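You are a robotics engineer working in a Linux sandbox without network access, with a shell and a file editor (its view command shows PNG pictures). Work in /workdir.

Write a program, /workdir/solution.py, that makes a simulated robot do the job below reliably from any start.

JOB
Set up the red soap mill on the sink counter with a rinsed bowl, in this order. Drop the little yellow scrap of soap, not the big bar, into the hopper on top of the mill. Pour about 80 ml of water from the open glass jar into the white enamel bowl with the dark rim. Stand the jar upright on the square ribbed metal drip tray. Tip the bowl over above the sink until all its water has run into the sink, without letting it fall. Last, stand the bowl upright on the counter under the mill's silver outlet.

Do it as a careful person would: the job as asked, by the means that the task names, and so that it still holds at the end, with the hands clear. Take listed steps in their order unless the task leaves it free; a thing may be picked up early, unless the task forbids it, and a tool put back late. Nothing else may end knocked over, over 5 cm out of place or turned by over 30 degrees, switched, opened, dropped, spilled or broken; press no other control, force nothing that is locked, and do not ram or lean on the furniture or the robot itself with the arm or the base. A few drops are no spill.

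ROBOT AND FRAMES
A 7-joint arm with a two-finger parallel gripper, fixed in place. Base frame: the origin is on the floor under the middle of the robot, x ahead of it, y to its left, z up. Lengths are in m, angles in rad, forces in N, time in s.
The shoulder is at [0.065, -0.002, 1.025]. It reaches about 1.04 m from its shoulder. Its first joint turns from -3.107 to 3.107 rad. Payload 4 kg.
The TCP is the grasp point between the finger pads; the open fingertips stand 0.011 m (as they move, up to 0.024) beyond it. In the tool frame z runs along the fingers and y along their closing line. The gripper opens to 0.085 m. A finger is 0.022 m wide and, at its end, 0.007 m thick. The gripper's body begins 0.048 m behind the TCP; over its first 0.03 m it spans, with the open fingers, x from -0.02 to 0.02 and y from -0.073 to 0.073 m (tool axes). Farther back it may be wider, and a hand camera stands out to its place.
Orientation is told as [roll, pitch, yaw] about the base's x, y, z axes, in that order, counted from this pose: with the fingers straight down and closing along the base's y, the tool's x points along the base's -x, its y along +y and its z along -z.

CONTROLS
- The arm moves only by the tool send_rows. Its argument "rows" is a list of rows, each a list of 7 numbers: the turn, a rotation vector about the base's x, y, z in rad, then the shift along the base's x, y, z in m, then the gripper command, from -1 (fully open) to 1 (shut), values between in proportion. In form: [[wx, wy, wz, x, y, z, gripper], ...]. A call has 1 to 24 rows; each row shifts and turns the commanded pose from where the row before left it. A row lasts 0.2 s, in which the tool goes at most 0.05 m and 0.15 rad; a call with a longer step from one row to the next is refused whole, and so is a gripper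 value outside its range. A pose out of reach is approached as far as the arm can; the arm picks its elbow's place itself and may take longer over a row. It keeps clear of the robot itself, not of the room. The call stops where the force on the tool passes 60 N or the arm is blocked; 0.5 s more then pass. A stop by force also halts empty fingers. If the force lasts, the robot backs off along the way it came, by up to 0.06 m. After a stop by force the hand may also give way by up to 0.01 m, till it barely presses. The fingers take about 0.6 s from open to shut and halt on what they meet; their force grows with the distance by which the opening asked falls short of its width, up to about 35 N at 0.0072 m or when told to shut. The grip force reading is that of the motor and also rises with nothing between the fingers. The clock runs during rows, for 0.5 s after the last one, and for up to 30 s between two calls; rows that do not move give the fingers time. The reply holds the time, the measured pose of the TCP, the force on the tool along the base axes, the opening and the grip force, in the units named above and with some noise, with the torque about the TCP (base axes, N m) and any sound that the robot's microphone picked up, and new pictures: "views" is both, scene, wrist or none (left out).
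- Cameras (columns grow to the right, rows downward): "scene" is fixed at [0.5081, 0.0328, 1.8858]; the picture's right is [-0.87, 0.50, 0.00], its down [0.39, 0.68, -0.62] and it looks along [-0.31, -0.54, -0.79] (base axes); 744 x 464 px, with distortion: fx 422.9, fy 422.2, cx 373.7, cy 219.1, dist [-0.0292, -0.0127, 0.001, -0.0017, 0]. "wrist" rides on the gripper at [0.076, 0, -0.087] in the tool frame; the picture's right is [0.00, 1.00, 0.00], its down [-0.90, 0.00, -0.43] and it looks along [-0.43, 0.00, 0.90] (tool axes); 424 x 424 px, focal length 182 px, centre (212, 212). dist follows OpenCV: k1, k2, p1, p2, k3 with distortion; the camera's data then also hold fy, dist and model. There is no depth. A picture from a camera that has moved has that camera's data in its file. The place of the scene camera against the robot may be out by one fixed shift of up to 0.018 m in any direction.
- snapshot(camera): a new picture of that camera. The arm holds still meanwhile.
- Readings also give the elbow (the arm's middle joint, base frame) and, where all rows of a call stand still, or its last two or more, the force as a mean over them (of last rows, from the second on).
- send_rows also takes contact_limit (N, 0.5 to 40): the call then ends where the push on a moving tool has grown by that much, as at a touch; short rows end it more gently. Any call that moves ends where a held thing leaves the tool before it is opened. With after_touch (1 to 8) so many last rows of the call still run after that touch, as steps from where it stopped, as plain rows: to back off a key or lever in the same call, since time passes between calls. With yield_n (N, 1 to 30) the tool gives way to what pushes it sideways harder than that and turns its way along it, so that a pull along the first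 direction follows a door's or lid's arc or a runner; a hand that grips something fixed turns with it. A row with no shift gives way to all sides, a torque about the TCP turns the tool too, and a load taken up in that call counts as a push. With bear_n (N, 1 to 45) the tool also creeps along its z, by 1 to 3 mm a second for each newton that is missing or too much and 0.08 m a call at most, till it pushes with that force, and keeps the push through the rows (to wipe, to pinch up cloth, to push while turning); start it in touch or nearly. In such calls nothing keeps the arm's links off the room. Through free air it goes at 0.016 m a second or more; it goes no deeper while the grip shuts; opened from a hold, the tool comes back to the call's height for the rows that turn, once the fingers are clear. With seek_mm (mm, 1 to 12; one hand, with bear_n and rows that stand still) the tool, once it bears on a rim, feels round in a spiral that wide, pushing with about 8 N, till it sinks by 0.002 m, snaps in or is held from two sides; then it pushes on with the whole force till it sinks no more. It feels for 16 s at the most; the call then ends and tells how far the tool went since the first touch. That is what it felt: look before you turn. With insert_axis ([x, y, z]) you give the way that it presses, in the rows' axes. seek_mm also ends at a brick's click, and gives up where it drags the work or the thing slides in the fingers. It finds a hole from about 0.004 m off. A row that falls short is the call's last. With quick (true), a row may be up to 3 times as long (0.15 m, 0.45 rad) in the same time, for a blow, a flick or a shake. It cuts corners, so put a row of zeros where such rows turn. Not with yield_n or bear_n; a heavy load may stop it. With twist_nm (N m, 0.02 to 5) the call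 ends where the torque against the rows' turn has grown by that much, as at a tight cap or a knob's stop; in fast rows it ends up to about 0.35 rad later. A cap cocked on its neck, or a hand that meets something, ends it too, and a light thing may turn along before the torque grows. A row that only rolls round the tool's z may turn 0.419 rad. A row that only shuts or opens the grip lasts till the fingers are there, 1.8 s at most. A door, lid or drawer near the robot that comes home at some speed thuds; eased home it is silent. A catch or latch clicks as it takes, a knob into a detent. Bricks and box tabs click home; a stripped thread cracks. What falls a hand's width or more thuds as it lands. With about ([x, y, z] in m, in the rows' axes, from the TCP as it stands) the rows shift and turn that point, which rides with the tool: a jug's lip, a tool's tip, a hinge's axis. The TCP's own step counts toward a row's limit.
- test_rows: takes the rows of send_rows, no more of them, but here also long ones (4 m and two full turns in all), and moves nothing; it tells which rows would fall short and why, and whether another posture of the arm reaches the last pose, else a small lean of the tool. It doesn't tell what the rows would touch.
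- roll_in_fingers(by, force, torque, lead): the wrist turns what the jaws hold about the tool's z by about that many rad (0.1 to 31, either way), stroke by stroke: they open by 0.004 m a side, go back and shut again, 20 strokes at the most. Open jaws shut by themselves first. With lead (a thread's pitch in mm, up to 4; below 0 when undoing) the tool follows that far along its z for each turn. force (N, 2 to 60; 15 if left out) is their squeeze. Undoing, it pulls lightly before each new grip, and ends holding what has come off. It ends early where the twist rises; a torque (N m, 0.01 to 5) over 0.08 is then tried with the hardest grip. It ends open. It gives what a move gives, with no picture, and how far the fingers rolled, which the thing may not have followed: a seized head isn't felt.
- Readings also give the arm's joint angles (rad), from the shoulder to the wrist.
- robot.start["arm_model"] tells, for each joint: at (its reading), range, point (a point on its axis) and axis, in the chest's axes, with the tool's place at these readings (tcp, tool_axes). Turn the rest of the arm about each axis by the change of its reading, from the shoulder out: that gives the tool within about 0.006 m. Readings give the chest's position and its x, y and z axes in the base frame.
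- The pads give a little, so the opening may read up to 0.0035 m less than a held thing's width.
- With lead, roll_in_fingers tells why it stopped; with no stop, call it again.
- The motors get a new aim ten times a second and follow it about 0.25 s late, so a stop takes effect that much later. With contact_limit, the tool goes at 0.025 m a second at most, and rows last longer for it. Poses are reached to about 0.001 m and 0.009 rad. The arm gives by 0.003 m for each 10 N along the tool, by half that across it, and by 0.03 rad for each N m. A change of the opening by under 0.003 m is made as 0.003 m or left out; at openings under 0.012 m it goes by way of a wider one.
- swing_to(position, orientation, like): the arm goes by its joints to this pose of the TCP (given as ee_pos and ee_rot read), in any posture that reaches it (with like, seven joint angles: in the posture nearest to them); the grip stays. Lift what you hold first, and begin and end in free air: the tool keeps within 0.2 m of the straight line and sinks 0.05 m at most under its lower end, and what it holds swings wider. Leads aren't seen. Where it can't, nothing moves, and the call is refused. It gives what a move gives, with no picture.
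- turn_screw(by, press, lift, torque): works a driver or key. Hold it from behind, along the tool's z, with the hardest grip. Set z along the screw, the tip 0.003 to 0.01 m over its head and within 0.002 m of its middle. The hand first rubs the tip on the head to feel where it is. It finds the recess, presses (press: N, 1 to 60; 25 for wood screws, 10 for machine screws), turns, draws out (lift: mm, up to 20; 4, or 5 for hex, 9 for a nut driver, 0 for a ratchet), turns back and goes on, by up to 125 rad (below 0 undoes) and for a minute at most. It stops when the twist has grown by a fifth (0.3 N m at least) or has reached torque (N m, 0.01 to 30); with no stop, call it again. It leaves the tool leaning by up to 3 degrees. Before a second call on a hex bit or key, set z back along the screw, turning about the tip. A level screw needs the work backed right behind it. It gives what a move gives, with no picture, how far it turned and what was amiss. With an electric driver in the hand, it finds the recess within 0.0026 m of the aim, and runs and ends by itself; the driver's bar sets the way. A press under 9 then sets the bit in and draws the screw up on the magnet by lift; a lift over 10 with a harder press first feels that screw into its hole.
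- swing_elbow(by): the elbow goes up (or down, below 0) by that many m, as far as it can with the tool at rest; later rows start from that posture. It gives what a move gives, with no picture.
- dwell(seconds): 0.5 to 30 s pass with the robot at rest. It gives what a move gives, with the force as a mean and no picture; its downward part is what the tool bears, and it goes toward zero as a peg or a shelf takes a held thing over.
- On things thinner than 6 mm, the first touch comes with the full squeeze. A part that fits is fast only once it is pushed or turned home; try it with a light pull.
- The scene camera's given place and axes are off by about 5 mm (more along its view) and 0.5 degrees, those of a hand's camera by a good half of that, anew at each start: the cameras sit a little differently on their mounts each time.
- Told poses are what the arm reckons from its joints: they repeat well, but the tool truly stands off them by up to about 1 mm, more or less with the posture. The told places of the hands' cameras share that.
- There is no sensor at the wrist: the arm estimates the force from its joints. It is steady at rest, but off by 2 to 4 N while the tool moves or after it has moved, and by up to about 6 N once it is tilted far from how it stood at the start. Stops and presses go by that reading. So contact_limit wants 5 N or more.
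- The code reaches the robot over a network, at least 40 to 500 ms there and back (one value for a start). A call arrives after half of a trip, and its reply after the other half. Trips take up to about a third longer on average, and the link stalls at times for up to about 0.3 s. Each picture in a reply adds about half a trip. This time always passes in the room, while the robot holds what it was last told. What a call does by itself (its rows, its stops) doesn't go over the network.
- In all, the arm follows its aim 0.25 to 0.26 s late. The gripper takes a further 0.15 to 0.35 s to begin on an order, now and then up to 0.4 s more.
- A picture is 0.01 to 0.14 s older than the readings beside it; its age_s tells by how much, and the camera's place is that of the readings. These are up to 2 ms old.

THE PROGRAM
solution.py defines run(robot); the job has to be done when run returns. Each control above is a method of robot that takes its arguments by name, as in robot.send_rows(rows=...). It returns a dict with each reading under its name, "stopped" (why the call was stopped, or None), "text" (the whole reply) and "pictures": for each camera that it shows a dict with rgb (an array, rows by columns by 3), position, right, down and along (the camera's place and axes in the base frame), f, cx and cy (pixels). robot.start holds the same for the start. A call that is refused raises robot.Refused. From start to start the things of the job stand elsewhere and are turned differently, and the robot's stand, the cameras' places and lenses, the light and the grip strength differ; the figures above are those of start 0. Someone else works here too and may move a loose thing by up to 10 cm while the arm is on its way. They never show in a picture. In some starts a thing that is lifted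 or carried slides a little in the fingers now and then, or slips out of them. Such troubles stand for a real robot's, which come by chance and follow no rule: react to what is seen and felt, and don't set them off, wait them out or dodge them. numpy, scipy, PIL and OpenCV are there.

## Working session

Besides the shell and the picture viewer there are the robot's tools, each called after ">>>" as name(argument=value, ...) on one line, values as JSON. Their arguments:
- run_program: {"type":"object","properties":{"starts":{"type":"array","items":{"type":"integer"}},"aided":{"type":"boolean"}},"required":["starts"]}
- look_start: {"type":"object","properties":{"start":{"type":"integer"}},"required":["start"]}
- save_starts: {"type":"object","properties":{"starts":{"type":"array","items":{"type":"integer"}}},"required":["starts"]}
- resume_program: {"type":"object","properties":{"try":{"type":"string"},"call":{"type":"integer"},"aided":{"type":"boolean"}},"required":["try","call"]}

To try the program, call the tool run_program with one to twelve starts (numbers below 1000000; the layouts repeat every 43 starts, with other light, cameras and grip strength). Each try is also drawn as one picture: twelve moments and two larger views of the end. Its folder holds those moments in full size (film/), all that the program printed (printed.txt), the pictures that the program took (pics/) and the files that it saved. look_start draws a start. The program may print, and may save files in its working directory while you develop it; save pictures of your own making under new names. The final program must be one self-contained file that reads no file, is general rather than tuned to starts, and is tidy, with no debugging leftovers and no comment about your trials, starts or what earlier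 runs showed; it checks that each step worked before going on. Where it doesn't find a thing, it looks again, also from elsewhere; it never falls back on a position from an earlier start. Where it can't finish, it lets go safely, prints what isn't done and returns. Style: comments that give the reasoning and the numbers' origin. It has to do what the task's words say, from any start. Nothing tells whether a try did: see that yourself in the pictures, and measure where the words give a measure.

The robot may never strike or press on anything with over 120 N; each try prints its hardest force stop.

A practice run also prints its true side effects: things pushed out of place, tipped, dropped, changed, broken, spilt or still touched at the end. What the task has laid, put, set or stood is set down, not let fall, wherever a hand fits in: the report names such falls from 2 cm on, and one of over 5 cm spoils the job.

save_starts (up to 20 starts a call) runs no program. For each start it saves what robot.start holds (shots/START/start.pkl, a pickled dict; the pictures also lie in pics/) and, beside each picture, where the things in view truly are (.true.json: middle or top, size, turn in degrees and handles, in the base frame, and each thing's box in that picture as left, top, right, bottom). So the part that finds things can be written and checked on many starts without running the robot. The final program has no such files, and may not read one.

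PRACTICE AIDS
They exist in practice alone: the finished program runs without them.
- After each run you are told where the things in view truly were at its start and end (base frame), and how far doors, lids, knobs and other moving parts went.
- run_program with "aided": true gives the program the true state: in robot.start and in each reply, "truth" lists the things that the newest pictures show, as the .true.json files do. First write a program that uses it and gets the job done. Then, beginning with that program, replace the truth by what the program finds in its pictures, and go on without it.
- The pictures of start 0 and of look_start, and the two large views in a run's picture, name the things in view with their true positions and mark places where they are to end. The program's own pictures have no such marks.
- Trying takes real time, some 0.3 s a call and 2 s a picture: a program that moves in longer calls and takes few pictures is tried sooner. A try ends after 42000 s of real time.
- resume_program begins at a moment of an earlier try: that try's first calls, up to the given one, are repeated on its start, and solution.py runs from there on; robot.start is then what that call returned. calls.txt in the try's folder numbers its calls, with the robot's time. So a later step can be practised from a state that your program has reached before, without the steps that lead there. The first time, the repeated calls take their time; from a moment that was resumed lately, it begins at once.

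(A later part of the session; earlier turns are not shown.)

>>> run_program(starts=[149,150,151,153,154,155,156,178,188,195,200,210])

```text
start 149: the program ran to its end; ended at 234 s after 118 calls; force stops 0; side effects: none; picture: runs/035_start149/film.png
truly, at the start (base frame, m): soap end middle [0.742, -0.184, 0.916], turned -68.0 degrees; soap mill hopper top [0.764, -0.014, 1.086], turned -45.0 degrees; glass jar middle [0.634, 0.21, 0.996], turned -32.0 degrees; enamel bowl middle [0.52, 0.1, 0.94], turned 116.0 degrees; drip tray top [0.792, 0.283, 0.911], turned -135.0 degrees; sink bowl middle [0.372, 0.613, 0.752], turned -45.0 degrees; mill catch spot top [0.701, 0.048, 0.91], turned -135.0 degrees; soap mill crank middle [0.776, -0.026, 1.045], turned to -0.0 degrees (shut 0.0, open 360.0)
truly, at the end (base frame, m): soap end middle [0.76, -0.021, 1.091], turned -48.0 degrees; soap mill hopper top [0.764, -0.014, 1.086], turned -45.0 degrees; glass jar middle [0.796, 0.281, 1.0], turned 44.0 degrees; enamel bowl middle [0.702, 0.046, 0.94], turned 112.0 degrees; drip tray top [0.792, 0.283, 0.911], turned -135.0 degrees; sink bowl middle [0.372, 0.613, 0.752], turned -45.0 degrees; mill catch spot top [0.701, 0.048, 0.91], turned -135.0 degrees; soap mill crank middle [0.776, -0.026, 1.045], turned to -0.0 degrees (shut 0.0, open 360.0); soap mill pusher middle [0.841, 0.106, 0.951], turned -45.0 degrees; ribbed drip tray middle [0.792, 0.283, 0.916], turned -135.0 degrees; top wash counter drawer middle [0.838, 0.048, 0.787], slid to 0.0 (shut 0.0, open 0.475); iron water filter tap middle [0.828, 0.346, 1.229], turned to 0.0 degrees (shut 0.0, open 90.0); conditioner dispenser plunger middle [0.986, 0.194, 1.178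], slid to -0.0 (shut 0.0, open 0.022); laundry soap bar middle [0.82, 0.495, 0.927], turned -45.0 degrees; second wash counter drawer middle [0.838, 0.048, 0.641], slid to 0.0 (shut 0.0, open 0.475)
truly, parts that move: soap mill crank turns from 0 (shut) to 360 (open) degrees: -0 at the start, -0 to -0 on the way, -0 at the end; iron water filter tap turns from 0 (shut) to 90 (open) degrees: 0 at the start, 0 to 0 on the way, 0 at the end; conditioner dispenser plunger slides from 0 (shut) to 22 (open) mm: -0 at the start, -0 to -0 on the way, -0 at the end; top wash counter drawer slides from 0 (shut) to 475 (open) mm: 0 at the start, 0 to 0 on the way, 0 at the end; detergent dispenser plunger slides from 0 (shut) to 22 (open) mm: -0 at the start, -0 to -0 on the way, -0 at the end; second wash counter drawer slides from 0 (shut) to 475 (open) mm: 0 at the start, 0 to 0 on the way, 0 at the end; tap spout turns from 0 (shut) to 60 (open) degrees: 0 at the start, 0 to 0 on the way, 0 at the end; tap lever turns from 0 (shut) to 40 (open) degrees: -0 at the start, -0 to -0 on the way, -0 at the end
Poured about 77 ml.
All steps are done.

start 150: the program ran to its end; ended at 239 s after 121 calls; force stops 0; side effects: none; picture: runs/035_start150/film.png
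truly, at the start (base frame, m): soap end middle [0.165, -0.52, 0.916], turned -35.0 degrees; soap mill hopper top [0.021, -0.728, 1.086], turned -135.0 degrees; glass jar middle [0.173, -0.626, 0.996], turned 50.0 degrees; enamel bowl middle [0.327, -0.524, 0.94], turned -105.0 degrees; drip tray top [0.378, -0.746, 0.911], turned 135.0 degrees; sink bowl middle [0.648, -0.337, 0.752], turned -135.0 degrees; mill catch spot top [0.083, -0.666, 0.91], turned 135.0 degrees
truly, at the end (base frame, m): soap end middle [0.022, -0.732, 1.092], turned 38.0 degrees; soap mill hopper top [0.021, -0.728, 1.086], turned -135.0 degrees; glass jar middle [0.378, -0.746, 1.0], turned 35.0 degrees; enamel bowl middle [0.083, -0.667, 0.94], turned -160.0 degrees; drip tray top [0.378, -0.746, 0.911], turned 135.0 degrees; sink bowl middle [0.648, -0.337, 0.752], turned -135.0 degrees; mill catch spot top [0.083, -0.666, 0.91], turned 135.0 degrees; soap mill crank middle [0.009, -0.74, 1.045], turned to 0.0 degrees (shut 0.0, open 360.0); soap mill pusher middle [0.141, -0.806, 0.951], turned -135.0 degrees; ribbed drip tray middle [0.378, -0.746, 0.916], turned 135.0 degrees; top wash counter drawer middle [0.083, -0.803, 0.787], slid to 0.0 (shut 0.0, open 0.475); iron water filter tap middle [0.381, -0.793, 1.229], turned to 0.0 degrees (shut 0.0, open 90.0); conditioner dispenser plunger middle [0.23, -0.951, 1.178], slid to -0.0 (shut 0.0, open 0.022); dosing cup middle [-0.088, -0.958, 0.948], turned -135.0 degrees; second wash counter drawer middle [0.083, -0.803, 0.641], slid to 0.0 (shut 0.0, open 0.475)
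truly, parts that move: tap spout turns from 0 (shut) to 60 (open) degrees: 0 at the start, 0 to 0 on the way, 0 at the end; iron water filter tap turns from 0 (shut) to 90 (open) degrees: 0 at the start, 0 to 0 on the way, 0 at the end; soap mill crank turns from 0 (shut) to 360 (open) degrees: -0 at the start, -0 to -0 on the way, 0 at the end; conditioner dispenser plunger slides from 0 (shut) to 22 (open) mm: -0 at the start, -0 to -0 on the way, -0 at the end; top wash counter drawer slides from 0 (shut) to 475 (open) mm: 0 at the start, 0 to 0 on the way, 0 at the end; second wash counter drawer slides from 0 (shut) to 475 (open) mm: 0 at the start, 0 to 0 on the way, 0 at the end; detergent dispenser plunger slides from 0 (shut) to 22 (open) mm: -0 at the start, -0 to -0 on the way, -0 at the end; tap lever turns from 0 (shut) to 40 (open) degrees: -0 at the start, -0 to -0 on the way, -0 at the end
Poured about 73 ml.
All steps are done.

start 151: the program ran to its end; ended at 307 s after 153 calls; force stops 0; side effects: none; picture: runs/035_start151/film.png
truly, at the start (base frame, m): soap end middle [0.354, 0.146, 0.916], turned 163.0 degrees; soap mill hopper top [0.658, 0.021, 1.086], turned -45.0 degrees; glass jar middle [0.786, 0.066, 0.996], turned -51.0 degrees; enamel bowl middle [0.424, 0.261, 0.94], turned -29.0 degrees; drip tray top [0.688, 0.316, 0.911], turned -135.0 degrees; sink bowl middle [0.266, 0.648, 0.752], turned -45.0 degrees; mill catch spot top [0.595, 0.083, 0.91], turned -135.0 degrees; soap mill crank middle [0.67, 0.009, 1.045], turned to -0.0 degrees (shut 0.0, open 360.0); soap mill pusher middle [0.735, 0.141, 0.951], turned -45.0 degrees
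truly, at the end (base frame, m): glass jar middle [0.687, 0.317, 1.0], turned -52.0 degrees; enamel bowl middle [0.595, 0.084, 0.94], turned -13.0 degrees; drip tray top [0.688, 0.316, 0.911], turned -135.0 degrees; sink bowl middle [0.266, 0.648, 0.752], turned -45.0 degrees; mill catch spot top [0.595, 0.083, 0.91], turned -135.0 degrees; soap mill crank middle [0.67, 0.009, 1.045], turned to -0.0 degrees (shut 0.0, open 360.0); soap mill pusher middle [0.735, 0.141, 0.951], turned -45.0 degrees; ribbed drip tray middle [0.688, 0.316, 0.916], turned -135.0 degrees; top wash counter drawer middle [0.732, 0.083, 0.787], slid to 0.0 (shut 0.0, open 0.475); iron water filter tap middle [0.722, 0.381, 1.229], turned to 0.0 degrees (shut 0.0, open 90.0); conditioner dispenser plunger middle [0.88, 0.23, 1.178], slid to -0.0 (shut 0.0, open 0.022); laundry soap bar middle [0.716, 0.528, 0.927], turned -45.0 degrees; second wash counter drawer middle [0.732, 0.083, 0.641], slid to 0.0 (shut 0.0, open 0.475)
truly, parts that move: soap mill crank turns from 0 (shut) to 360 (open) degrees: -0 at the start, -0 to -0 on the way, -0 at the end; iron water filter tap turns from 0 (shut) to 90 (open) degrees: 0 at the start, 0 to 0 on the way, 0 at the end; conditioner dispenser plunger slides from 0 (shut) to 22 (open) mm: -0 at the start, -0 to -0 on the way, -0 at the end; detergent dispenser plunger slides from 0 (shut) to 22 (open) mm: -0 at the start, -0 to -0 on the way, -0 at the end; top wash counter drawer slides from 0 (shut) to 475 (open) mm: 0 at the start, 0 to 0 on the way, 0 at the end; second wash counter drawer slides from 0 (shut) to 475 (open) mm: 0 at the start, 0 to 0 on the way, 0 at the end; tap spout turns from 0 (shut) to 60 (open) degrees: 0 at the start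, 0 to 0 on the way, 0 at the end; tap lever turns from 0 (shut) to 40 (open) degrees: -0 at the start, -0 to -0 on the way, -0 at the end
Poured about 74 ml.
All steps are done.

start 153: the program ran to its end; ended at 230 s after 132 calls; force stops 0; side effects: none; picture: runs/035_start153/film.png
truly, at the start (base frame, m): soap end middle [0.442, -0.218, 0.916], turned -124.0 degrees; soap mill hopper top [0.53, -0.45, 1.086], turned -90.0 degrees; glass jar middle [0.617, -0.283, 0.996], turned 179.0 degrees; enamel bowl middle [0.44, -0.062, 0.94], turned 2.0 degrees; drip tray top [0.76, -0.177, 0.911], turned -180.0 degrees; sink bowl middle [0.696, 0.27, 0.752], turned -90.0 degrees; mill catch spot top [0.53, -0.362, 0.91], turned -180.0 degrees; tap spout middle [0.852, 0.27, 1.182], turned to 0.0 degrees (shut 0.0, open 60.0); ribbed drip tray middle [0.76, -0.177, 0.916], turned -180.0 degrees
truly, at the end (base frame, m): soap end middle [0.527, -0.458, 1.091], turned 93.0 degrees; soap mill hopper top [0.53, -0.45, 1.086], turned -90.0 degrees; glass jar middle [0.761, -0.178, 1.0], turned -166.0 degrees; enamel bowl middle [0.53, -0.363, 0.94], turned -13.0 degrees; drip tray top [0.76, -0.177, 0.911], turned 180.0 degrees; sink bowl middle [0.696, 0.27, 0.752], turned -90.0 degrees; mill catch spot top [0.53, -0.362, 0.91], turned -180.0 degrees; soap mill crank middle [0.53, -0.467, 1.045], turned to -0.0 degrees (shut 0.0, open 360.0); soap mill pusher middle [0.67, -0.42, 0.951], turned -90.0 degrees; ribbed drip tray middle [0.76, -0.177, 0.916], turned 180.0 degrees; top wash counter drawer middle [0.627, -0.459, 0.787], slid to 0.0 (shut 0.0, open 0.475); iron water filter tap middle [0.83, -0.241, 1.229], turned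 to 0.0 degrees (shut 0.0, open 90.0); conditioner dispenser plunger middle [0.835, -0.46, 1.178], slid to -0.0 (shut 0.0, open 0.022); dosing cup middle [0.58, -0.657, 0.948], turned -90.0 degrees
truly, parts that move: tap spout turns from 0 (shut) to 60 (open) degrees: 0 at the start, 0 to 0 on the way, 0 at the end; soap mill crank turns from 0 (shut) to 360 (open) degrees: -0 at the start, -0 to -0 on the way, -0 at the end; iron water filter tap turns from 0 (shut) to 90 (open) degrees: 0 at the start, 0 to 0 on the way, 0 at the end; conditioner dispenser plunger slides from 0 (shut) to 22 (open) mm: -0 at the start, -0 to -0 on the way, -0 at the end; top wash counter drawer slides from 0 (shut) to 475 (open) mm: 0 at the start, 0 to 0 on the way, 0 at the end; second wash counter drawer slides from 0 (shut) to 475 (open) mm: 0 at the start, 0 to 0 on the way, 0 at the end; tap lever turns from 0 (shut) to 40 (open) degrees: -0 at the start, -0 to -0 on the way, -0 at the end; kettle switch turns from 0 (shut) to 14 (open) degrees: 0 at the start, 0 to 0 on the way, 0 at the end
Poured about 72 ml.
All steps are done.

start 154: the program ran to its end; ended at 230 s after 132 calls; force stops 0; side effects: none; picture: runs/035_start154/film.png
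truly, at the start (base frame, m): soap end middle [0.015, -0.613, 0.916], turned 130.0 degrees; soap mill hopper top [-0.014, -0.764, 1.086], turned -135.0 degrees; glass jar middle [0.194, -0.651, 0.996], turned 1.0 degrees; enamel bowl middle [0.243, -0.482, 0.94], turned 88.0 degrees; drip tray top [0.339, -0.735, 0.911], turned 135.0 degrees; sink bowl middle [0.613, -0.372, 0.752], turned -135.0 degrees; mill catch spot top [0.048, -0.701, 0.91], turned 135.0 degrees; sponge middle [0.727, 0.049, 0.926]; sponge middle [0.8, 0.121, 0.926]; kettle switch middle [0.895, -0.1, 0.948], turned to 0.0 degrees (shut 0.0, open 14.0)
truly, at the end (base frame, m): soap mill hopper top [-0.014, -0.764, 1.086], turned -135.0 degrees; glass jar middle [0.34, -0.734, 1.0], turned 17.0 degrees; enamel bowl middle [0.049, -0.7, 0.94], turned 31.0 degrees; sink bowl middle [0.613, -0.372, 0.752], turned -135.0 degrees; mill catch spot top [0.048, -0.701, 0.91], turned 135.0 degrees; soap mill crank middle [-0.026, -0.776, 1.045], turned to -0.0 degrees (shut 0.0, open 360.0); soap mill pusher middle [0.106, -0.841, 0.951], turned -135.0 degrees; ribbed drip tray middle [0.339, -0.735, 0.916], turned 135.0 degrees; top wash counter drawer middle [0.048, -0.838, 0.787], slid to 0.0 (shut 0.0, open 0.475); iron water filter tap middle [0.346, -0.828, 1.229], turned to 0.0 degrees (shut 0.0, open 90.0); conditioner dispenser plunger middle [0.194, -0.986, 1.178], slid to -0.0 (shut 0.0, open 0.022); dosing cup middle [-0.127, -0.948, 0.948], turned -135.0 degrees; second wash counter drawer middle [0.048, -0.838, 0.641], slid to 0.0 (shut 0.0, open 0.475)
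truly, parts that move: kettle switch turns from 0 (shut) to 14 (open) degrees: 0 at the start, 0 to 0 on the way, 0 at the end; tap spout turns from 0 (shut) to 60 (open) degrees: 0 at the start, 0 to 0 on the way, 0 at the end; tap lever turns from 0 (shut) to 40 (open) degrees: -0 at the start, -0 to -0 on the way, -0 at the end; iron water filter tap turns from 0 (shut) to 90 (open) degrees: 0 at the start, 0 to 0 on the way, 0 at the end; soap mill crank turns from 0 (shut) to 360 (open) degrees: -0 at the start, -0 to -0 on the way, -0 at the end; conditioner dispenser plunger slides from 0 (shut) to 22 (open) mm: -0 at the start, -0 to -0 on the way, -0 at the end; top wash counter drawer slides from 0 (shut) to 475 (open) mm: 0 at the start, 0 to 0 on the way, 0 at the end; detergent dispenser plunger slides from 0 (shut) to 22 (open) mm: -0 at the start, -0 to -0 on the way, -0 at the end
Poured about 83 ml.
All steps are done.

start 155: the program ran to its end; ended at 646 s after 338 calls; force stops 0; side effects: none; picture: runs/035_start155/film.png
truly, at the start (base frame, m): soap end middle [0.071, -0.496, 0.916], turned -39.0 degrees; soap mill hopper top [0.092, -0.658, 1.086], turned -135.0 degrees; glass jar middle [0.018, -0.566, 0.996], turned 121.0 degrees; enamel bowl middle [0.206, -0.588, 0.94], turned -61.0 degrees; drip tray top [0.396, -0.679, 0.911], turned 135.0 degrees; sink bowl middle [0.719, -0.266, 0.752], turned -135.0 degrees; mill catch spot top [0.154, -0.595, 0.91], turned 135.0 degrees; sponge middle [0.833, 0.155, 0.926]
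truly, at the end (base frame, m): soap mill hopper top [0.092, -0.658, 1.086], turned -135.0 degrees; glass jar middle [0.393, -0.679, 1.0], turned -152.0 degrees; enamel bowl middle [0.154, -0.595, 0.94], turned -116.0 degrees; drip tray top [0.396, -0.679, 0.911], turned 135.0 degrees; sink bowl middle [0.719, -0.266, 0.752], turned -135.0 degrees; mill catch spot top [0.154, -0.595, 0.91], turned 135.0 degrees; soap mill crank middle [0.08, -0.67, 1.045], turned to 0.0 degrees (shut 0.0, open 360.0); soap mill pusher middle [0.212, -0.735, 0.951], turned -135.0 degrees; ribbed drip tray middle [0.396, -0.679, 0.916], turned 135.0 degrees; iron water filter tap middle [0.452, -0.722, 1.229], turned to 0.0 degrees (shut 0.0, open 90.0); conditioner dispenser plunger middle [0.301, -0.88, 1.178], slid to -0.0 (shut 0.0, open 0.022); laundry soap bar middle [0.608, -0.707, 0.927], turned -135.0 degrees
truly, parts that move: tap spout turns from 0 (shut) to 60 (open) degrees: 0 at the start, 0 to 0 on the way, 0 at the end; tap lever turns from 0 (shut) to 40 (open) degrees: -0 at the start, -0 to -0 on the way, -0 at the end; iron water filter tap turns from 0 (shut) to 90 (open) degrees: 0 at the start, 0 to 0 on the way, 0 at the end; conditioner dispenser plunger slides from 0 (shut) to 22 (open) mm: -0 at the start, -0 to -0 on the way, -0 at the end; detergent dispenser plunger slides from 0 (shut) to 22 (open) mm: -0 at the start, -0 to -0 on the way, -0 at the end; soap mill crank turns from 0 (shut) to 360 (open) degrees: -0 at the start, -0 to -0 on the way, 0 at the end; top wash counter drawer slides from 0 (shut) to 475 (open) mm: 0 at the start, 0 to 0 on the way, 0 at the end; second wash counter drawer slides from 0 (shut) to 475 (open) mm: 0 at the start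, 0 to 0 on the way, 0 at the end
the soap scrap into the hopper: I can't find the bowl
the soap scrap into the hopper: I can't find the bowl
Poured about 77 ml.
All steps are done.

start 156: the program ran to its end; ended at 239 s after 124 calls; force stops 0; side effects: none; picture: runs/035_start156/film.png
truly, at the start (base frame, m): soap end middle [0.637, 0.177, 0.916], turned -169.0 degrees; soap mill hopper top [0.728, 0.021, 1.086], turned -45.0 degrees; glass jar middle [0.588, 0.425, 0.996], turned 16.0 degrees; enamel bowl middle [0.443, 0.22, 0.94], turned 175.0 degrees; drip tray top [0.745, 0.377, 0.911], turned -135.0 degrees; sink bowl middle [0.337, 0.648, 0.752], turned -45.0 degrees; mill catch spot top [0.666, 0.083, 0.91], turned -135.0 degrees; soap mill crank middle [0.74, 0.009, 1.045], turned to -0.0 degrees (shut 0.0, open 360.0)
truly, at the end (base frame, m): glass jar middle [0.743, 0.382, 1.0], turned 0.0 degrees; enamel bowl middle [0.663, 0.086, 0.94], turned 149.0 degrees; drip tray top [0.745, 0.377, 0.911], turned -135.0 degrees; sink bowl middle [0.337, 0.648, 0.752], turned -45.0 degrees; mill catch spot top [0.666, 0.083, 0.91], turned -135.0 degrees; soap mill pusher middle [0.806, 0.141, 0.951], turned -45.0 degrees; ribbed drip tray middle [0.745, 0.377, 0.916], turned -135.0 degrees; top wash counter drawer middle [0.803, 0.083, 0.787], slid to 0.0 (shut 0.0, open 0.475); iron water filter tap middle [0.793, 0.381, 1.229], turned to 0.0 degrees (shut 0.0, open 90.0); conditioner dispenser plunger middle [0.951, 0.23, 1.178], slid to -0.0 (shut 0.0, open 0.022); dosing cup middle [0.957, -0.09, 0.948], turned -45.0 degrees; second wash counter drawer middle [0.803, 0.083, 0.641], slid to 0.0 (shut 0.0, open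 0.475)
truly, parts that move: soap mill crank turns from 0 (shut) to 360 (open) degrees: -0 at the start, -0 to -0 on the way, -0 at the end; iron water filter tap turns from 0 (shut) to 90 (open) degrees: 0 at the start, 0 to 0 on the way, 0 at the end; conditioner dispenser plunger slides from 0 (shut) to 22 (open) mm: -0 at the start, -0 to -0 on the way, -0 at the end; top wash counter drawer slides from 0 (shut) to 475 (open) mm: 0 at the start, 0 to 0 on the way, 0 at the end; detergent dispenser plunger slides from 0 (shut) to 22 (open) mm: -0 at the start, -0 to -0 on the way, -0 at the end; second wash counter drawer slides from 0 (shut) to 475 (open) mm: 0 at the start, 0 to 0 on the way, 0 at the end; tap spout turns from 0 (shut) to 60 (open) degrees: 0 at the start, 0 to 0 on the way, 0 at the end; tap lever turns from 0 (shut) to 40 (open) degrees: -0 at the start, -0 to -0 on the way, -0 at the end
Poured about 84 ml.
All steps are done.

start 178: the program ran to its end; ended at 317 s after 145 calls; force stops 0; side effects: none; picture: runs/035_start178/film.png
truly, at the start (base frame, m): soap end middle [0.518, 0.168, 0.916], turned 47.0 degrees; soap mill hopper top [0.658, -0.049, 1.086], turned -45.0 degrees; glass jar middle [0.676, 0.04, 0.996], turned -44.0 degrees; enamel bowl middle [0.393, 0.081, 0.94], turned -158.0 degrees; drip tray top [0.677, 0.256, 0.911], turned -135.0 degrees; sink bowl middle [0.266, 0.577, 0.752], turned -45.0 degrees; mill catch spot top [0.595, 0.013, 0.91], turned -135.0 degrees; soap mill crank middle [0.67, -0.061, 1.045], turned to -0.0 degrees (shut 0.0, open 360.0); soap mill pusher middle [0.735, 0.071, 0.951], turned -45.0 degrees; top wash counter drawer middle [0.732, 0.013, 0.787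], slid to 0.0 (shut 0.0, open 0.475)
truly, at the end (base frame, m): soap end middle [0.654, -0.056, 1.091], turned -47.0 degrees; soap mill hopper top [0.658, -0.049, 1.086], turned -45.0 degrees; glass jar middle [0.657, 0.234, 1.0], turned -30.0 degrees; enamel bowl middle [0.594, 0.014, 0.94], turned -121.0 degrees; sink bowl middle [0.266, 0.577, 0.752], turned -45.0 degrees; mill catch spot top [0.595, 0.013, 0.91], turned -135.0 degrees; soap mill crank middle [0.67, -0.061, 1.045], turned to 0.0 degrees (shut 0.0, open 360.0); soap mill pusher middle [0.735, 0.071, 0.951], turned -45.0 degrees; ribbed drip tray middle [0.677, 0.256, 0.916], turned -135.0 degrees; iron water filter tap middle [0.722, 0.311, 1.229], turned to 0.0 degrees (shut 0.0, open 90.0); conditioner dispenser plunger middle [0.88, 0.159, 1.178], slid to -0.0 (shut 0.0, open 0.022)
truly, parts that move: soap mill crank turns from 0 (shut) to 360 (open) degrees: -0 at the start, -0 to -0 on the way, 0 at the end; top wash counter drawer slides from 0 (shut) to 475 (open) mm: 0 at the start, 0 to 0 on the way, 0 at the end; iron water filter tap turns from 0 (shut) to 90 (open) degrees: 0 at the start, 0 to 0 on the way, 0 at the end; conditioner dispenser plunger slides from 0 (shut) to 22 (open) mm: -0 at the start, -0 to -0 on the way, -0 at the end; tap spout turns from 0 (shut) to 60 (open) degrees: 0 at the start, 0 to 0 on the way, 0 at the end; tap lever turns from 0 (shut) to 40 (open) degrees: -0 at the start, -0 to -0 on the way, -0 at the end; detergent dispenser plunger slides from 0 (shut) to 22 (open) mm: -0 at the start, -0 to -0 on the way, -0 at the end; kettle switch turns from 0 (shut) to 14 (open) degrees: 0 at the start, 0 to 0 on the way, 0 at the end
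Poured about 74 ml.
All steps are done.

start 188: the program ran to its end; ended at 235 s after 129 calls; force stops 0; side effects: none; picture: runs/035_start188/film.png
truly, at the start (base frame, m): soap end middle [0.406, -0.335, 0.916], turned 116.0 degrees; soap mill hopper top [0.48, -0.5, 1.086], turned -90.0 degrees; glass jar middle [0.38, -0.48, 0.996], turned -7.0 degrees; enamel bowl middle [0.469, -0.207, 0.94], turned -103.0 degrees; drip tray top [0.671, -0.26, 0.911], turned -180.0 degrees; sink bowl middle [0.646, 0.22, 0.752], turned -90.0 degrees; mill catch spot top [0.48, -0.412, 0.91], turned -180.0 degrees; ribbed drip tray middle [0.671, -0.26, 0.916], turned -180.0 degrees
truly, at the end (base frame, m): soap end middle [0.486, -0.498, 1.091], turned -85.0 degrees; soap mill hopper top [0.48, -0.5, 1.086], turned -90.0 degrees; glass jar middle [0.646, -0.259, 1.0], turned -7.0 degrees; enamel bowl middle [0.48, -0.414, 0.94], turned -131.0 degrees; sink bowl middle [0.646, 0.22, 0.752], turned -90.0 degrees; mill catch spot top [0.48, -0.412, 0.91], turned -180.0 degrees; soap mill crank middle [0.48, -0.517, 1.045], turned to 0.0 degrees (shut 0.0, open 360.0); soap mill pusher middle [0.62, -0.47, 0.951], turned -90.0 degrees; ribbed drip tray middle [0.671, -0.26, 0.916], turned 180.0 degrees; top wash counter drawer middle [0.577, -0.509, 0.787], slid to 0.0 (shut 0.0, open 0.475); iron water filter tap middle [0.78, -0.291, 1.229], turned to 0.0 degrees (shut 0.0, open 90.0); conditioner dispenser plunger middle [0.785, -0.51, 1.178], slid to -0.0 (shut 0.0, open 0.022); laundry soap bar middle [0.841, -0.13, 0.927], turned -90.0 degrees; dosing cup middle [0.491, -0.74, 0.948], turned -90.0 degrees
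truly, parts that move: iron water filter tap turns from 0 (shut) to 90 (open) degrees: 0 at the start, 0 to 0 on the way, 0 at the end; soap mill crank turns from 0 (shut) to 360 (open) degrees: -0 at the start, -0 to -0 on the way, 0 at the end; conditioner dispenser plunger slides from 0 (shut) to 22 (open) mm: -0 at the start, -0 to -0 on the way, -0 at the end; top wash counter drawer slides from 0 (shut) to 475 (open) mm: 0 at the start, 0 to 0 on the way, 0 at the end; detergent dispenser plunger slides from 0 (shut) to 22 (open) mm: -0 at the start, -0 to -0 on the way, -0 at the end; second wash counter drawer slides from 0 (shut) to 475 (open) mm: 0 at the start, 0 to 0 on the way, 0 at the end; tap spout turns from 0 (shut) to 60 (open) degrees: 0 at the start, 0 to 0 on the way, 0 at the end; tap lever turns from 0 (shut) to 40 (open) degrees: -0 at the start, -0 to -0 on the way, -0 at the end
Poured about 84 ml.
All steps are done.

start 195: the program ran to its end; ended at 278 s after 149 calls; force stops 0; side effects: none; picture: runs/035_start195/film.png
truly, at the start (base frame, m): soap end middle [0.403, 0.404, 0.916], turned -23.0 degrees; soap mill hopper top [0.516, 0.163, 1.086], turned -45.0 degrees; glass jar middle [0.622, 0.17, 0.996], turned -157.0 degrees; enamel bowl middle [0.264, 0.288, 0.94], turned -16.0 degrees; drip tray top [0.555, 0.449, 0.911], turned -135.0 degrees; sink bowl middle [0.125, 0.789, 0.752], turned -45.0 degrees; mill catch spot top [0.454, 0.225, 0.91], turned -135.0 degrees; soap mill crank middle [0.528, 0.151, 1.045], turned to -0.0 degrees (shut 0.0, open 360.0); dosing cup middle [0.767, -0.018, 0.948], turned -45.0 degrees; dryer tank middle [0.893, -0.231, 1.067], turned -45.0 degrees
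truly, at the end (base frame, m): soap mill hopper top [0.516, 0.163, 1.086], turned -45.0 degrees; glass jar middle [0.557, 0.45, 1.0], turned 127.0 degrees; enamel bowl middle [0.456, 0.223, 0.94], turned -21.0 degrees; drip tray top [0.555, 0.449, 0.911], turned -135.0 degrees; sink bowl middle [0.125, 0.789, 0.752], turned -45.0 degrees; mill catch spot top [0.454, 0.225, 0.91], turned -135.0 degrees; soap mill crank middle [0.528, 0.151, 1.045], turned to -0.0 degrees (shut 0.0, open 360.0); soap mill pusher middle [0.594, 0.283, 0.951], turned -45.0 degrees; ribbed drip tray middle [0.555, 0.449, 0.916], turned -135.0 degrees; top wash counter drawer middle [0.59, 0.225, 0.787], slid to 0.0 (shut 0.0, open 0.475); iron water filter tap middle [0.58, 0.523, 1.229], turned to 0.0 degrees (shut 0.0, open 90.0); conditioner dispenser plunger middle [0.739, 0.371, 1.178], slid to -0.0 (shut 0.0, open 0.022); laundry soap bar middle [0.583, 0.661, 0.927], turned -45.0 degrees; second wash counter drawer middle [0.59, 0.225, 0.641], slid to 0.0 (shut 0.0, open 0.475)
truly, parts that move: soap mill crank turns from 0 (shut) to 360 (open) degrees: -0 at the start, -0 to -0 on the way, -0 at the end; conditioner dispenser plunger slides from 0 (shut) to 22 (open) mm: -0 at the start, -0 to -0 on the way, -0 at the end; top wash counter drawer slides from 0 (shut) to 475 (open) mm: 0 at the start, 0 to 0 on the way, 0 at the end; iron water filter tap turns from 0 (shut) to 90 (open) degrees: 0 at the start, 0 to 0 on the way, 0 at the end; detergent dispenser plunger slides from 0 (shut) to 22 (open) mm: -0 at the start, -0 to -0 on the way, -0 at the end; second wash counter drawer slides from 0 (shut) to 475 (open) mm: 0 at the start, 0 to 0 on the way, 0 at the end; tap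 spout turns from 0 (shut) to 60 (open) degrees: 0 at the start, 0 to 0 on the way, 0 at the end; tap lever turns from 0 (shut) to 40 (open) degrees: -0 at the start, -0 to -0 on the way, -0 at the end
Poured about 80 ml.
All steps are done.

start 200: the program ran to its end; ended at 304 s after 168 calls; force stops 0; side effects: none; picture: runs/035_start200/film.png
truly, at the start (base frame, m): soap end middle [0.153, -0.742, 0.916], turned -98.0 degrees; soap mill hopper top [0.092, -0.728, 1.086], turned -135.0 degrees; glass jar middle [0.256, -0.629, 0.996], turned -137.0 degrees; enamel bowl middle [0.367, -0.52, 0.94], turned -77.0 degrees; drip tray top [0.45, -0.747, 0.911], turned 135.0 degrees; sink bowl middle [0.719, -0.337, 0.752], turned -135.0 degrees; mill catch spot top [0.154, -0.666, 0.91], turned 135.0 degrees
truly, at the end (base frame, m): soap mill hopper top [0.092, -0.728, 1.086], turned -135.0 degrees; glass jar middle [0.414, -0.75, 1.0], turned -167.0 degrees; enamel bowl middle [0.154, -0.667, 0.94], turned -115.0 degrees; drip tray top [0.45, -0.747, 0.911], turned 135.0 degrees; sink bowl middle [0.719, -0.337, 0.752], turned -135.0 degrees; mill catch spot top [0.154, -0.666, 0.91], turned 135.0 degrees; soap mill pusher middle [0.212, -0.806, 0.951], turned -135.0 degrees; ribbed drip tray middle [0.45, -0.747, 0.916], turned 135.0 degrees; iron water filter tap middle [0.452, -0.793, 1.229], turned to 0.0 degrees (shut 0.0, open 90.0); conditioner dispenser plunger middle [0.301, -0.951, 1.178], slid to -0.0 (shut 0.0, open 0.022); dosing cup middle [-0.017, -0.959, 0.948], turned -135.0 degrees
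truly, parts that move: tap spout turns from 0 (shut) to 60 (open) degrees: 0 at the start, 0 to 0 on the way, 0 at the end; iron water filter tap turns from 0 (shut) to 90 (open) degrees: 0 at the start, 0 to 0 on the way, 0 at the end; conditioner dispenser plunger slides from 0 (shut) to 22 (open) mm: -0 at the start, -0 to -0 on the way, -0 at the end; detergent dispenser plunger slides from 0 (shut) to 22 (open) mm: -0 at the start, -0 to -0 on the way, -0 at the end; soap mill crank turns from 0 (shut) to 360 (open) degrees: -0 at the start, -0 to -0 on the way, 0 at the end; top wash counter drawer slides from 0 (shut) to 475 (open) mm: 0 at the start, 0 to 0 on the way, 0 at the end; tap lever turns from 0 (shut) to 40 (open) degrees: -0 at the start, -0 to -0 on the way, -0 at the end; kettle switch turns from 0 (shut) to 14 (open) degrees: 0 at the start, 0 to 0 on the way, 0 at the end
Poured about 68 ml.
All steps are done.

start 210: the program ran to its end; ended at 324 s after 162 calls; force stops 0; side effects: none; picture: runs/035_start210/film.png
truly, at the start (base frame, m): soap end middle [0.112, -0.619, 0.916], turned 96.0 degrees; soap mill hopper top [0.057, -0.693, 1.086], turned -135.0 degrees; glass jar middle [0.19, -0.517, 0.996], turned -45.0 degrees; enamel bowl middle [0.301, -0.583, 0.94], turned 41.0 degrees; drip tray top [0.419, -0.716, 0.911], turned 135.0 degrees; sink bowl middle [0.683, -0.302, 0.752], turned -135.0 degrees; mill catch spot top [0.119, -0.631, 0.91], turned 135.0 degrees
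truly, at the end (base frame, m): soap end middle [0.062, -0.697, 1.091], turned -137.0 degrees; soap mill hopper top [0.057, -0.693, 1.086], turned -135.0 degrees; glass jar middle [0.42, -0.715, 1.0], turned -149.0 degrees; enamel bowl middle [0.119, -0.631, 0.94], turned -14.0 degrees; drip tray top [0.419, -0.716, 0.911], turned 135.0 degrees; sink bowl middle [0.683, -0.302, 0.752], turned -135.0 degrees; mill catch spot top [0.119, -0.631, 0.91], turned 135.0 degrees; soap mill crank middle [0.045, -0.705, 1.045], turned to 0.0 degrees (shut 0.0, open 360.0); soap mill pusher middle [0.177, -0.771, 0.951], turned -135.0 degrees; ribbed drip tray middle [0.419, -0.716, 0.916], turned 135.0 degrees; top wash counter drawer middle [0.119, -0.767, 0.787], slid to 0.0 (shut 0.0, open 0.475); iron water filter tap middle [0.417, -0.757, 1.229], turned to 0.0 degrees (shut 0.0, open 90.0); conditioner dispenser plunger middle [0.265, -0.916, 1.178], slid to -0.0 (shut 0.0, open 0.022); dosing cup middle [-0.047, -0.928, 0.948], turned -135.0 degrees; second wash counter drawer middle [0.119, -0.767, 0.641], slid to 0.0 (shut 0.0, open 0.475)
truly, parts that move: tap spout turns from 0 (shut) to 60 (open) degrees: 0 at the start, 0 to 0 on the way, 0 at the end; iron water filter tap turns from 0 (shut) to 90 (open) degrees: 0 at the start, 0 to 0 on the way, 0 at the end; soap mill crank turns from 0 (shut) to 360 (open) degrees: -0 at the start, -0 to -0 on the way, 0 at the end; conditioner dispenser plunger slides from 0 (shut) to 22 (open) mm: -0 at the start, -0 to -0 on the way, -0 at the end; top wash counter drawer slides from 0 (shut) to 475 (open) mm: 0 at the start, 0 to 0 on the way, 0 at the end; tap lever turns from 0 (shut) to 40 (open) degrees: -0 at the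 start, -0 to -0 on the way, -0 at the end; second wash counter drawer slides from 0 (shut) to 475 (open) mm: 0 at the start, 0 to 0 on the way, 0 at the end; kettle switch turns from 0 (shut) to 14 (open) degrees: 0 at the start, 0 to 0 on the way, 0 at the end
Poured about 72 ml.
All steps are done.
```

```bash
cd /workdir && export OMP_NUM_THREADS=1 OPENBLAS_NUM_THREADS=1 && cat fin.py && python3 fin.py 035 && ls runs/035_start155 runs/035_start155/pics | head -120
```

```text
"""close-ups of hopper and bowl from the pictures of runs made with the clean file"""
import sys,glob,json,numpy as np,cv2,src as S,tplan
def crop(f,point,half,size=200):
    c=json.load(open(f)); A=np.array([c['right'],c['down'],c['along']]); l=A@(point-c['position'])
    if l[2]<0.05: return None
    x,y=l[:2]/l[2]*c['f']+[c['cx'],c['cy']]; r=half/l[2]*c['f']
    if not(10<x<414 and 10<y<414): return None
    M=np.array([[size/2/r,0,size/2-x*size/2/r],[0,size/2/r,size/2-y*size/2/r]])
    return cv2.warpAffine(cv2.imread(f[:-4]+'png'),M,(size,size),flags=cv2.INTER_CUBIC),np.array(c['position'])
H,B=[],[]
for run in sorted(glob.glob('runs/'+sys.argv[1]+'*')):
    n=int(run.split('start')[1]); P=tplan.places_of(n%43); hop=S.vec(*P['mill'][:2],1.11); F=sorted(glob.glob(run+'/pics/*_wrist.json'))
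    # the check after the drop: a lone wrist snapshot after three or more moves by rows, with the hopper close before the camera
    calls=[l.split()[-1] for l in open(run+'/calls.txt')]; im=np.zeros((200,200,3),np.uint8)
    for f in F:
        c=crop(f,hop,0.045); j=json.load(open(f))
        if c and S.norm(c[1]-hop)<0.27 and (c[1]-hop)[2]>0.08 and abs(np.dot(j['right'],hop-c[1]))<0.012 and np.dot(j['down'],hop-c[1])>-0.02:
            if not im.any() or int(f.split('/')[-1][:3])-k<=12: im=c[0]; k=int(f.split('/')[-1][:3]); cv2.putText(im,'pic %d'%k,(120,16),0,0.5,(0,255,255),1)
    b=[c for f in F[-3:] for c in [crop(f,S.outlet_spot(P)+0.03*S.UP,0.085)] if c]; b=b[-1][0] if b else np.zeros((200,200,3),np.uint8)
    for i,L in((im,H),(b,B)): cv2.putText(i,str(n),(3,16),0,0.55,(0,255,0),2); L.append(i)
def rows(L): L=L+[0*L[0]]*(-len(L)%6); return np.vstack([np.hstack(L[i:i+6]) for i in range(0,len(L),6)])
cv2.imwrite('v/a.png',np.vstack([rows(H),rows(B)]))
runs/035_start155:
calls.txt
film
film.png
pics
printed.txt
solution.py

runs/035_start155/pics:
000_scene.json
000_scene.png
000_wrist.json
000_wrist.png
004_wrist.json
004_wrist.png
007_wrist.json
007_wrist.png
008_scene.json
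008_scene.png
017_wrist.json
017_wrist.png
018_scene.json
018_scene.png
021_wrist.json
021_wrist.png
022_scene.json
022_scene.png
025_wrist.json
025_wrist.png
028_wrist.json
028_wrist.png
030_wrist.json
030_wrist.png
031_scene.json
031_scene.png
034_wrist.json
034_wrist.png
035_scene.json
035_scene.png
037_wrist.json
037_wrist.png
039_wrist.json
039_wrist.png
041_scene.json
041_scene.png
045_wrist.json
045_wrist.png
046_scene.json
046_scene.png
049_wrist.json
049_wrist.png
050_scene.json
050_scene.png
054_wrist.json
054_wrist.png
055_scene.json
055_scene.png
062_wrist.json
062_wrist.png
063_scene.json
063_scene.png
068_wrist.json
068_wrist.png
069_scene.json
069_scene.png
076_wrist.json
076_wrist.png
077_scene.json
077_scene.png
079_wrist.json
079_wrist.png
080_scene.json
080_scene.png
091_wrist.json
091_wrist.png
092_scene.json
092_scene.png
107_wrist.json
107_wrist.png
108_scene.json
108_scene.png
110_wrist.json
110_wrist.png
111_scene.json
111_scene.png
114_wrist.json
114_wrist.png
115_scene.json
115_scene.png
118_wrist.json
118_wrist.png
119_scene.json
119_scene.png
127_wrist.json
127_wrist.png
128_scene.json
128_scene.png
130_wrist.json
130_wrist.png
132_wrist.json
132_wrist.png
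134_wrist.json
134_wrist.png
135_scene.json
135_scene.png
138_wrist.json
138_wrist.png
139_scene.json
139_scene.png
145_wrist.json
145_wrist.png
146_scene.json
146_scene.png
149_wrist.json
149_wrist.png
150_scene.json
150_scene.png
156_wrist.json
156_wrist.png
157_scene.json
```

View /workdir/runs/035_start155/film.png

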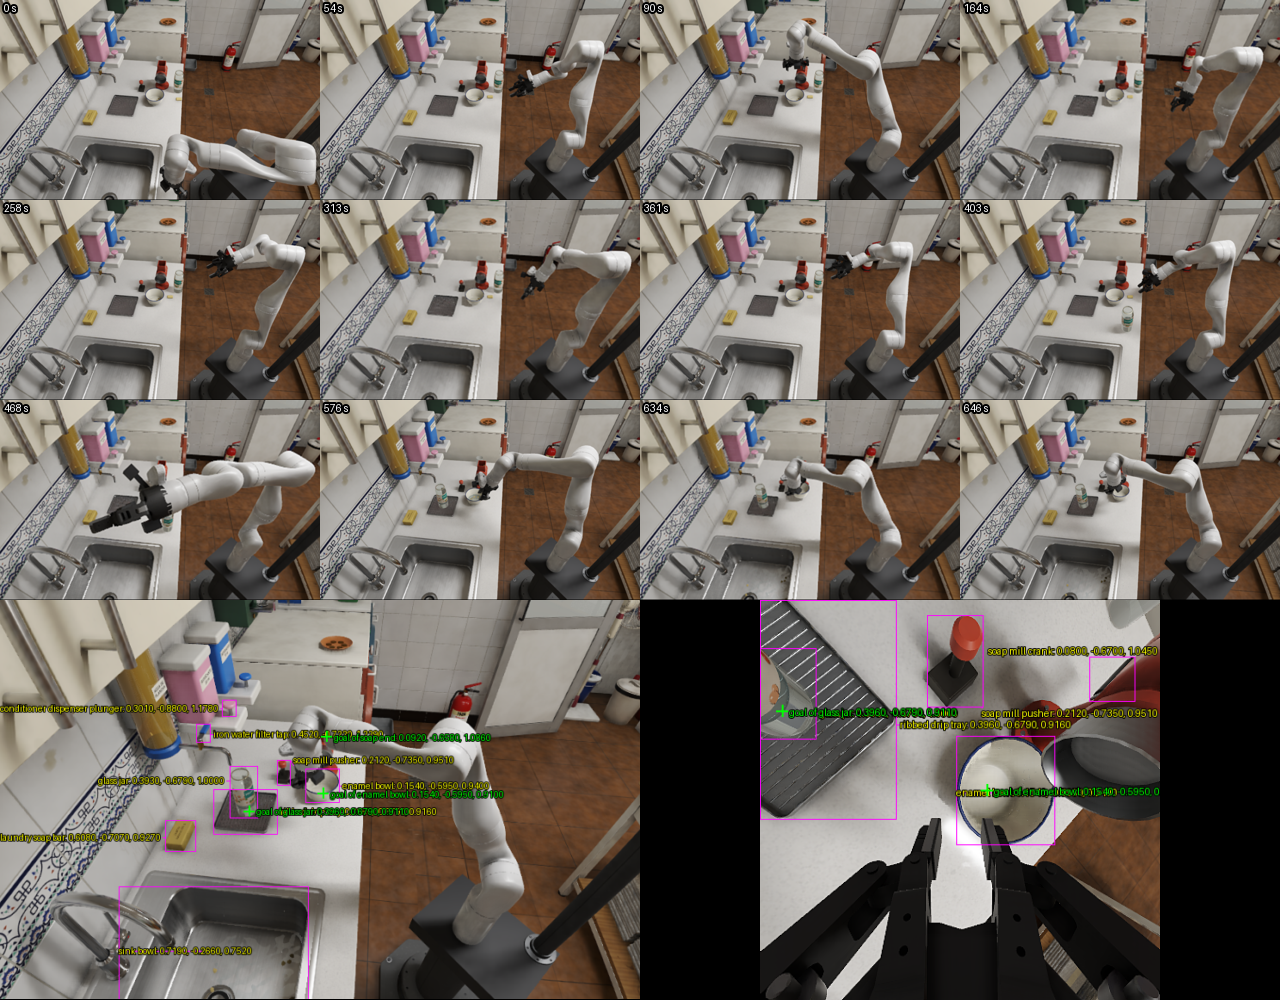

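View /workdir/v/a.png

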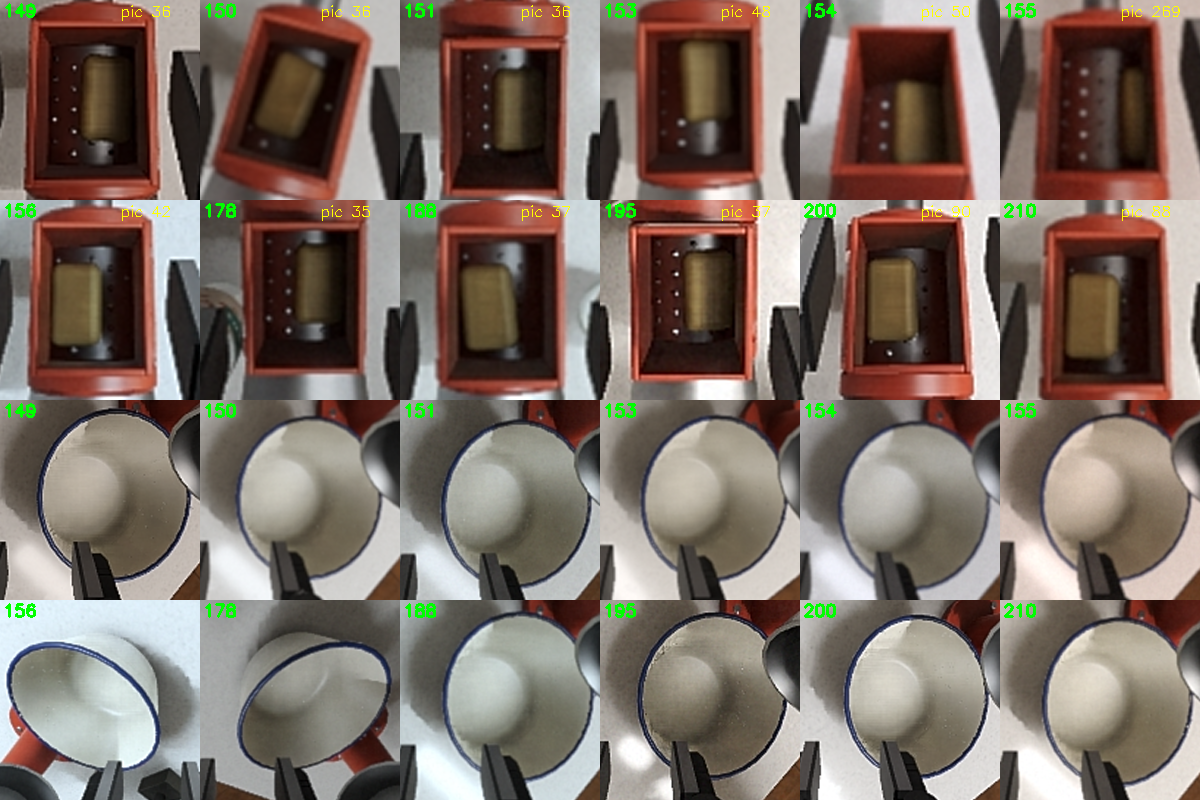

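```bash
cd /workdir && ls parts && wc -l parts/*.py && grep -n "^def \|^class \|    def " solution.py
```

```text
a_head.py
b_model.py
c_plan.py
d_steps.py
e_see.py
f_motion.py
g_eyes.py
h_job.py
   134 parts/a_head.py
   271 parts/b_model.py
   231 parts/c_plan.py
   363 parts/d_steps.py
   329 parts/e_see.py
   113 parts/f_motion.py
   187 parts/g_eyes.py
   466 parts/h_job.py
  2094 total
42:class Failed(Exception):
46:class Blocked(Failed):
50:class Cramped(Blocked):
57:def vec(x, y, z):
61:def norm(v):
65:def heading(angle):
69:def bearing(v):
73:def wrap(angle):
77:def turn(rotvec):
82:def yawed(angle):
86:def inverse(R):
90:def apply(R, v):
94:def turn_between(R0, R1):
98:def pointing(azimuth, pitch):
103:def circle(radius, z, count):
107:def grid(*axes):
111:def to_world(place, points):
116:def to_local(place, points):
120:def foot(place):
124:def lain(p, R, lie):
129:def fingertip(width):
143:class Arm:
146:    def __init__(self, start):
162:    def forward(self, q):
174:    def track(self, q, p, R, rounds=2):
185:    def postures(self, p, R, swivel, flip):
198:        def zyz(M, side):
208:    def apart(self, postures, q):
214:    def balls(self, q, width):
221:    def limit_room(self, q):
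228:def hand_balls(width):
264:class Solid:
267:    def __init__(self, name, centre, axes, half):
272:    def distance(self, points):
280:def box(name, place, x, y, z):
285:def rod(name, place, a, b, radius):
291:def stand_solids():
299:def room_solids(room):
321:def thing_solids(name, place):
345:def solids_at(places, without=()):
350:class Space:
355:    def __init__(self, arm, places, width=OPEN, load=None, without=None, rest='counter'):
362:    def room(self, points, p, R, hold_p=None, hold_R=None):
396:    def judge(self, q, hold_p=None, hold_R=None):
414:class Ways:
421:    def __init__(self, **arrays):
424:    def __len__(self):
427:    def __getitem__(self, which):
431:    def one(**values):
434:    def keep(self, allowed):
439:    def fork(self, **options):
447:    def best(self, count, each=None):
454:    def holds(self):
457:    def tool_for(self, foot_p, axes):
462:    def load_pose(self):
465:    def begin_route(self):
469:    def posed(self, space, p, R, swivels=(0, -25, 25, -50, 50, -75, 75)):
479:    def straight(self, space, p, R=None, stride=0.02):
508:    def carried(self, space, goal_p, goal_R):
530:    def carried_by(self, space, height, aside, back):
544:    def reachable(self, space, p, R):
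554:    def promising(self, count, each):
564:def swing_cost(space, starts, ends, hold):
566:    def room_at(q):
585:def plan_swing(space, start, end, hold, rng, direct):
614:def tightened(space, path, hold, rng):
626:def swing_legs(arm, start, end):
657:def lookouts(arm, places, target, earlier):
677:def gripped(ways, place, axes):
684:def stand_off(p, R):
690:def lifted(ways, arm, places, name):
713:def picked(ways):
719:def soap_grips(arm, places):
744:def soap_drags(arm, places):
772:def soap_drops(ways, arm, places, width):
792:def jar_grips(arm, places, styles=POURING_GRIPS):
801:def tilted(ways, tilt, lip, lip_r, lip_h):
808:def pour_pose(ways, bowl, tilt):
817:def pours(ways, arm, places, count):
832:def backdrop_room(ways, places, p, R):
846:def level_views(ways, arm, places):
859:def there_and_back(ways, space, pose_at, tilts):
870:def set_downs(ways, arm, places, load, count, rest='counter'):
884:def tray_stands(ways, arm, places, count):
893:def bowl_grips(arm, places):
907:def tip_pose(ways, room, tilt):
915:def tips(ways, arm, places, count, tilts=TIP_TILTS):
936:def outlet_spot(places):
940:def outlet_stands(ways, arm, places, count):
946:def varied(ways, count):
952:def jar_ways(arm, places):
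958:def bowl_ways(arm, places):
964:def spot_stands(ways, arm, places, name, spot):
970:def free_spots(places, name, near):
985:def clearing(arm, places, wanted, names):
990:            def ways(arm, places):
1002:class View:
1006:    def __init__(self, picture, robot_balls, mount=np.zeros(6)):
1034:    def pixel(self, point):
1038:    def project(self, points):
1043:    def sample(self, colour, blur, points):
1052:    def shows(self, points, solids):
1064:def slab(x, y, z, chamfer=0.0):
1070:def upright(x, radius, z):
1074:def lying(x, radius, z):
1078:class Hull:
1082:    def __init__(self, colour, step, corners):
1085:    def sides(self, eye, centre):
1098:    def probes(self, eye, angle, others, count):
1112:class Ring:
1116:    def __init__(self, colour, step, radius, height, thickness, shiny=False):
1120:    def probes(self, eye, angle, others, count):
1128:class Lines:
1131:    def __init__(self, step, edges):
1134:    def probes(self, eye, angle, others, count):
1146:def level_edges(corners, closed, side):
1179:class Match:
1183:    def __init__(self, view, shape, p, R, gap, count=48):
1194:    def edges(self, p, R):
1207:    def __call__(self, p, R):
1210:    def shown(self, p, R, solids):
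1217:def climb(score, mean, spread, count=160, rounds=5):
1229:def standing(places):
1240:class Sighting:
1244:    def __init__(self, view, name, place, solids, base, lie):
1245:        def posed(fits):
1265:def sight(view, name, place, solids, base=0.0):
1275:def leads(view, name, tiles, turns):
1293:def fit_room(views, mill, gaps):
1296:    def places(mills):
1299:    def score(mills):
1310:def mount_from(sights, doubt, gaps):
1317:        def score(mounts):
1334:def eased(count):
1339:class Motion:
1342:    def __init__(self, robot):
1349:    def note(self, reply):
1355:    def send(self, rows, **options):
1367:    def through(self, ps, Rs, **options):
1375:    def glide(self, ps, Rs, speed=0.16, spin=0.55, **options):
1384:    def go(self, ps, Rs, **options):
1389:    def follow(self, ps, Rs, **options):
1396:    def retrace(self):
1400:    def swing(self, space, end, hold):
1413:    def swing_along(self, legs):
1434:    def open_to(self, width):
1438:    def wait(self, seconds):
1444:class Eyes:
1447:    def __init__(self, robot, motion):
1454:    def snapshot(self, camera):
1457:    def view(self, camera, picture=None, load_balls=np.zeros((0, 4))):
1461:    def find_room(self, pictures):
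1478:    def calibrate_wrist(self, picture):
1489:    def look(self, cameras, names, load_balls):
1511:    def would_show(self, name, view):
1519:    def check(self, name, views, solids):
1540:    def find(self, name, views, solids):
1555:    def note(self, name, place, error, lie=FLAT):
1558:    def in_hand(self, view, name, hold_p, hold_R):
1564:        def holds(slips):
1568:        def poses(slips):
1572:        def fitted(stages, free, sunk=0.0):
1595:    def water_level(self, view, hold_p, hold_R, low, high):
1611:    def flake_in_bowl(self, hold_p, hold_R):
1619:    def soap_in_hopper(self):
1638:def pouring_tilt(level):
1644:class Job:
1647:    def __init__(self, robot):
1659:    def look(self, cameras=('wrist', 'scene')):
1670:    def missing(self):
1673:    def survey(self, least=0):
1688:    def fingers_empty(self):
1692:    def check_hold(self):
1707:    def look_down_at(self, target, earlier):
1715:    def shift_view(self, height, angle=0.0):
1727:    def here(self):
1732:    def swing(self, ways, space, haste=0.1):
1742:    def squeezed(self, action):
1752:    def with_room(self, plan):
1764:    def approach(self, p, R):
1776:    def reach(self, name, plan):
1792:    def take(self, name, plan):
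1806:    def drag_soap(self):
1817:    def carry(self, plan):
1829:    def look_for_missing(self):
1838:    def set_down(self, plan, early=0.008):
1841:        def to_above(here):
1859:    def put_aside(self):
1869:                def plan(here):
1881:    def back_off(self):
1889:    def recover(self):
1904:    def let_go(self):
1921:    def find_things(self):
1934:    def drop_soap(self):
1962:    def pour(self):
1963:        def to_bowl(here):
1988:    def measure_level(self, low, high):
2002:    def pour_once(self, way):
2005:        def poses(tilts):
2028:    def stand_jar(self):
2035:    def rinse_bowl(self):
2044:    def tip(self, tilts):
2045:        def to_sink(here):
2065:    def stand_bowl(self):
2073:def run(robot):
```

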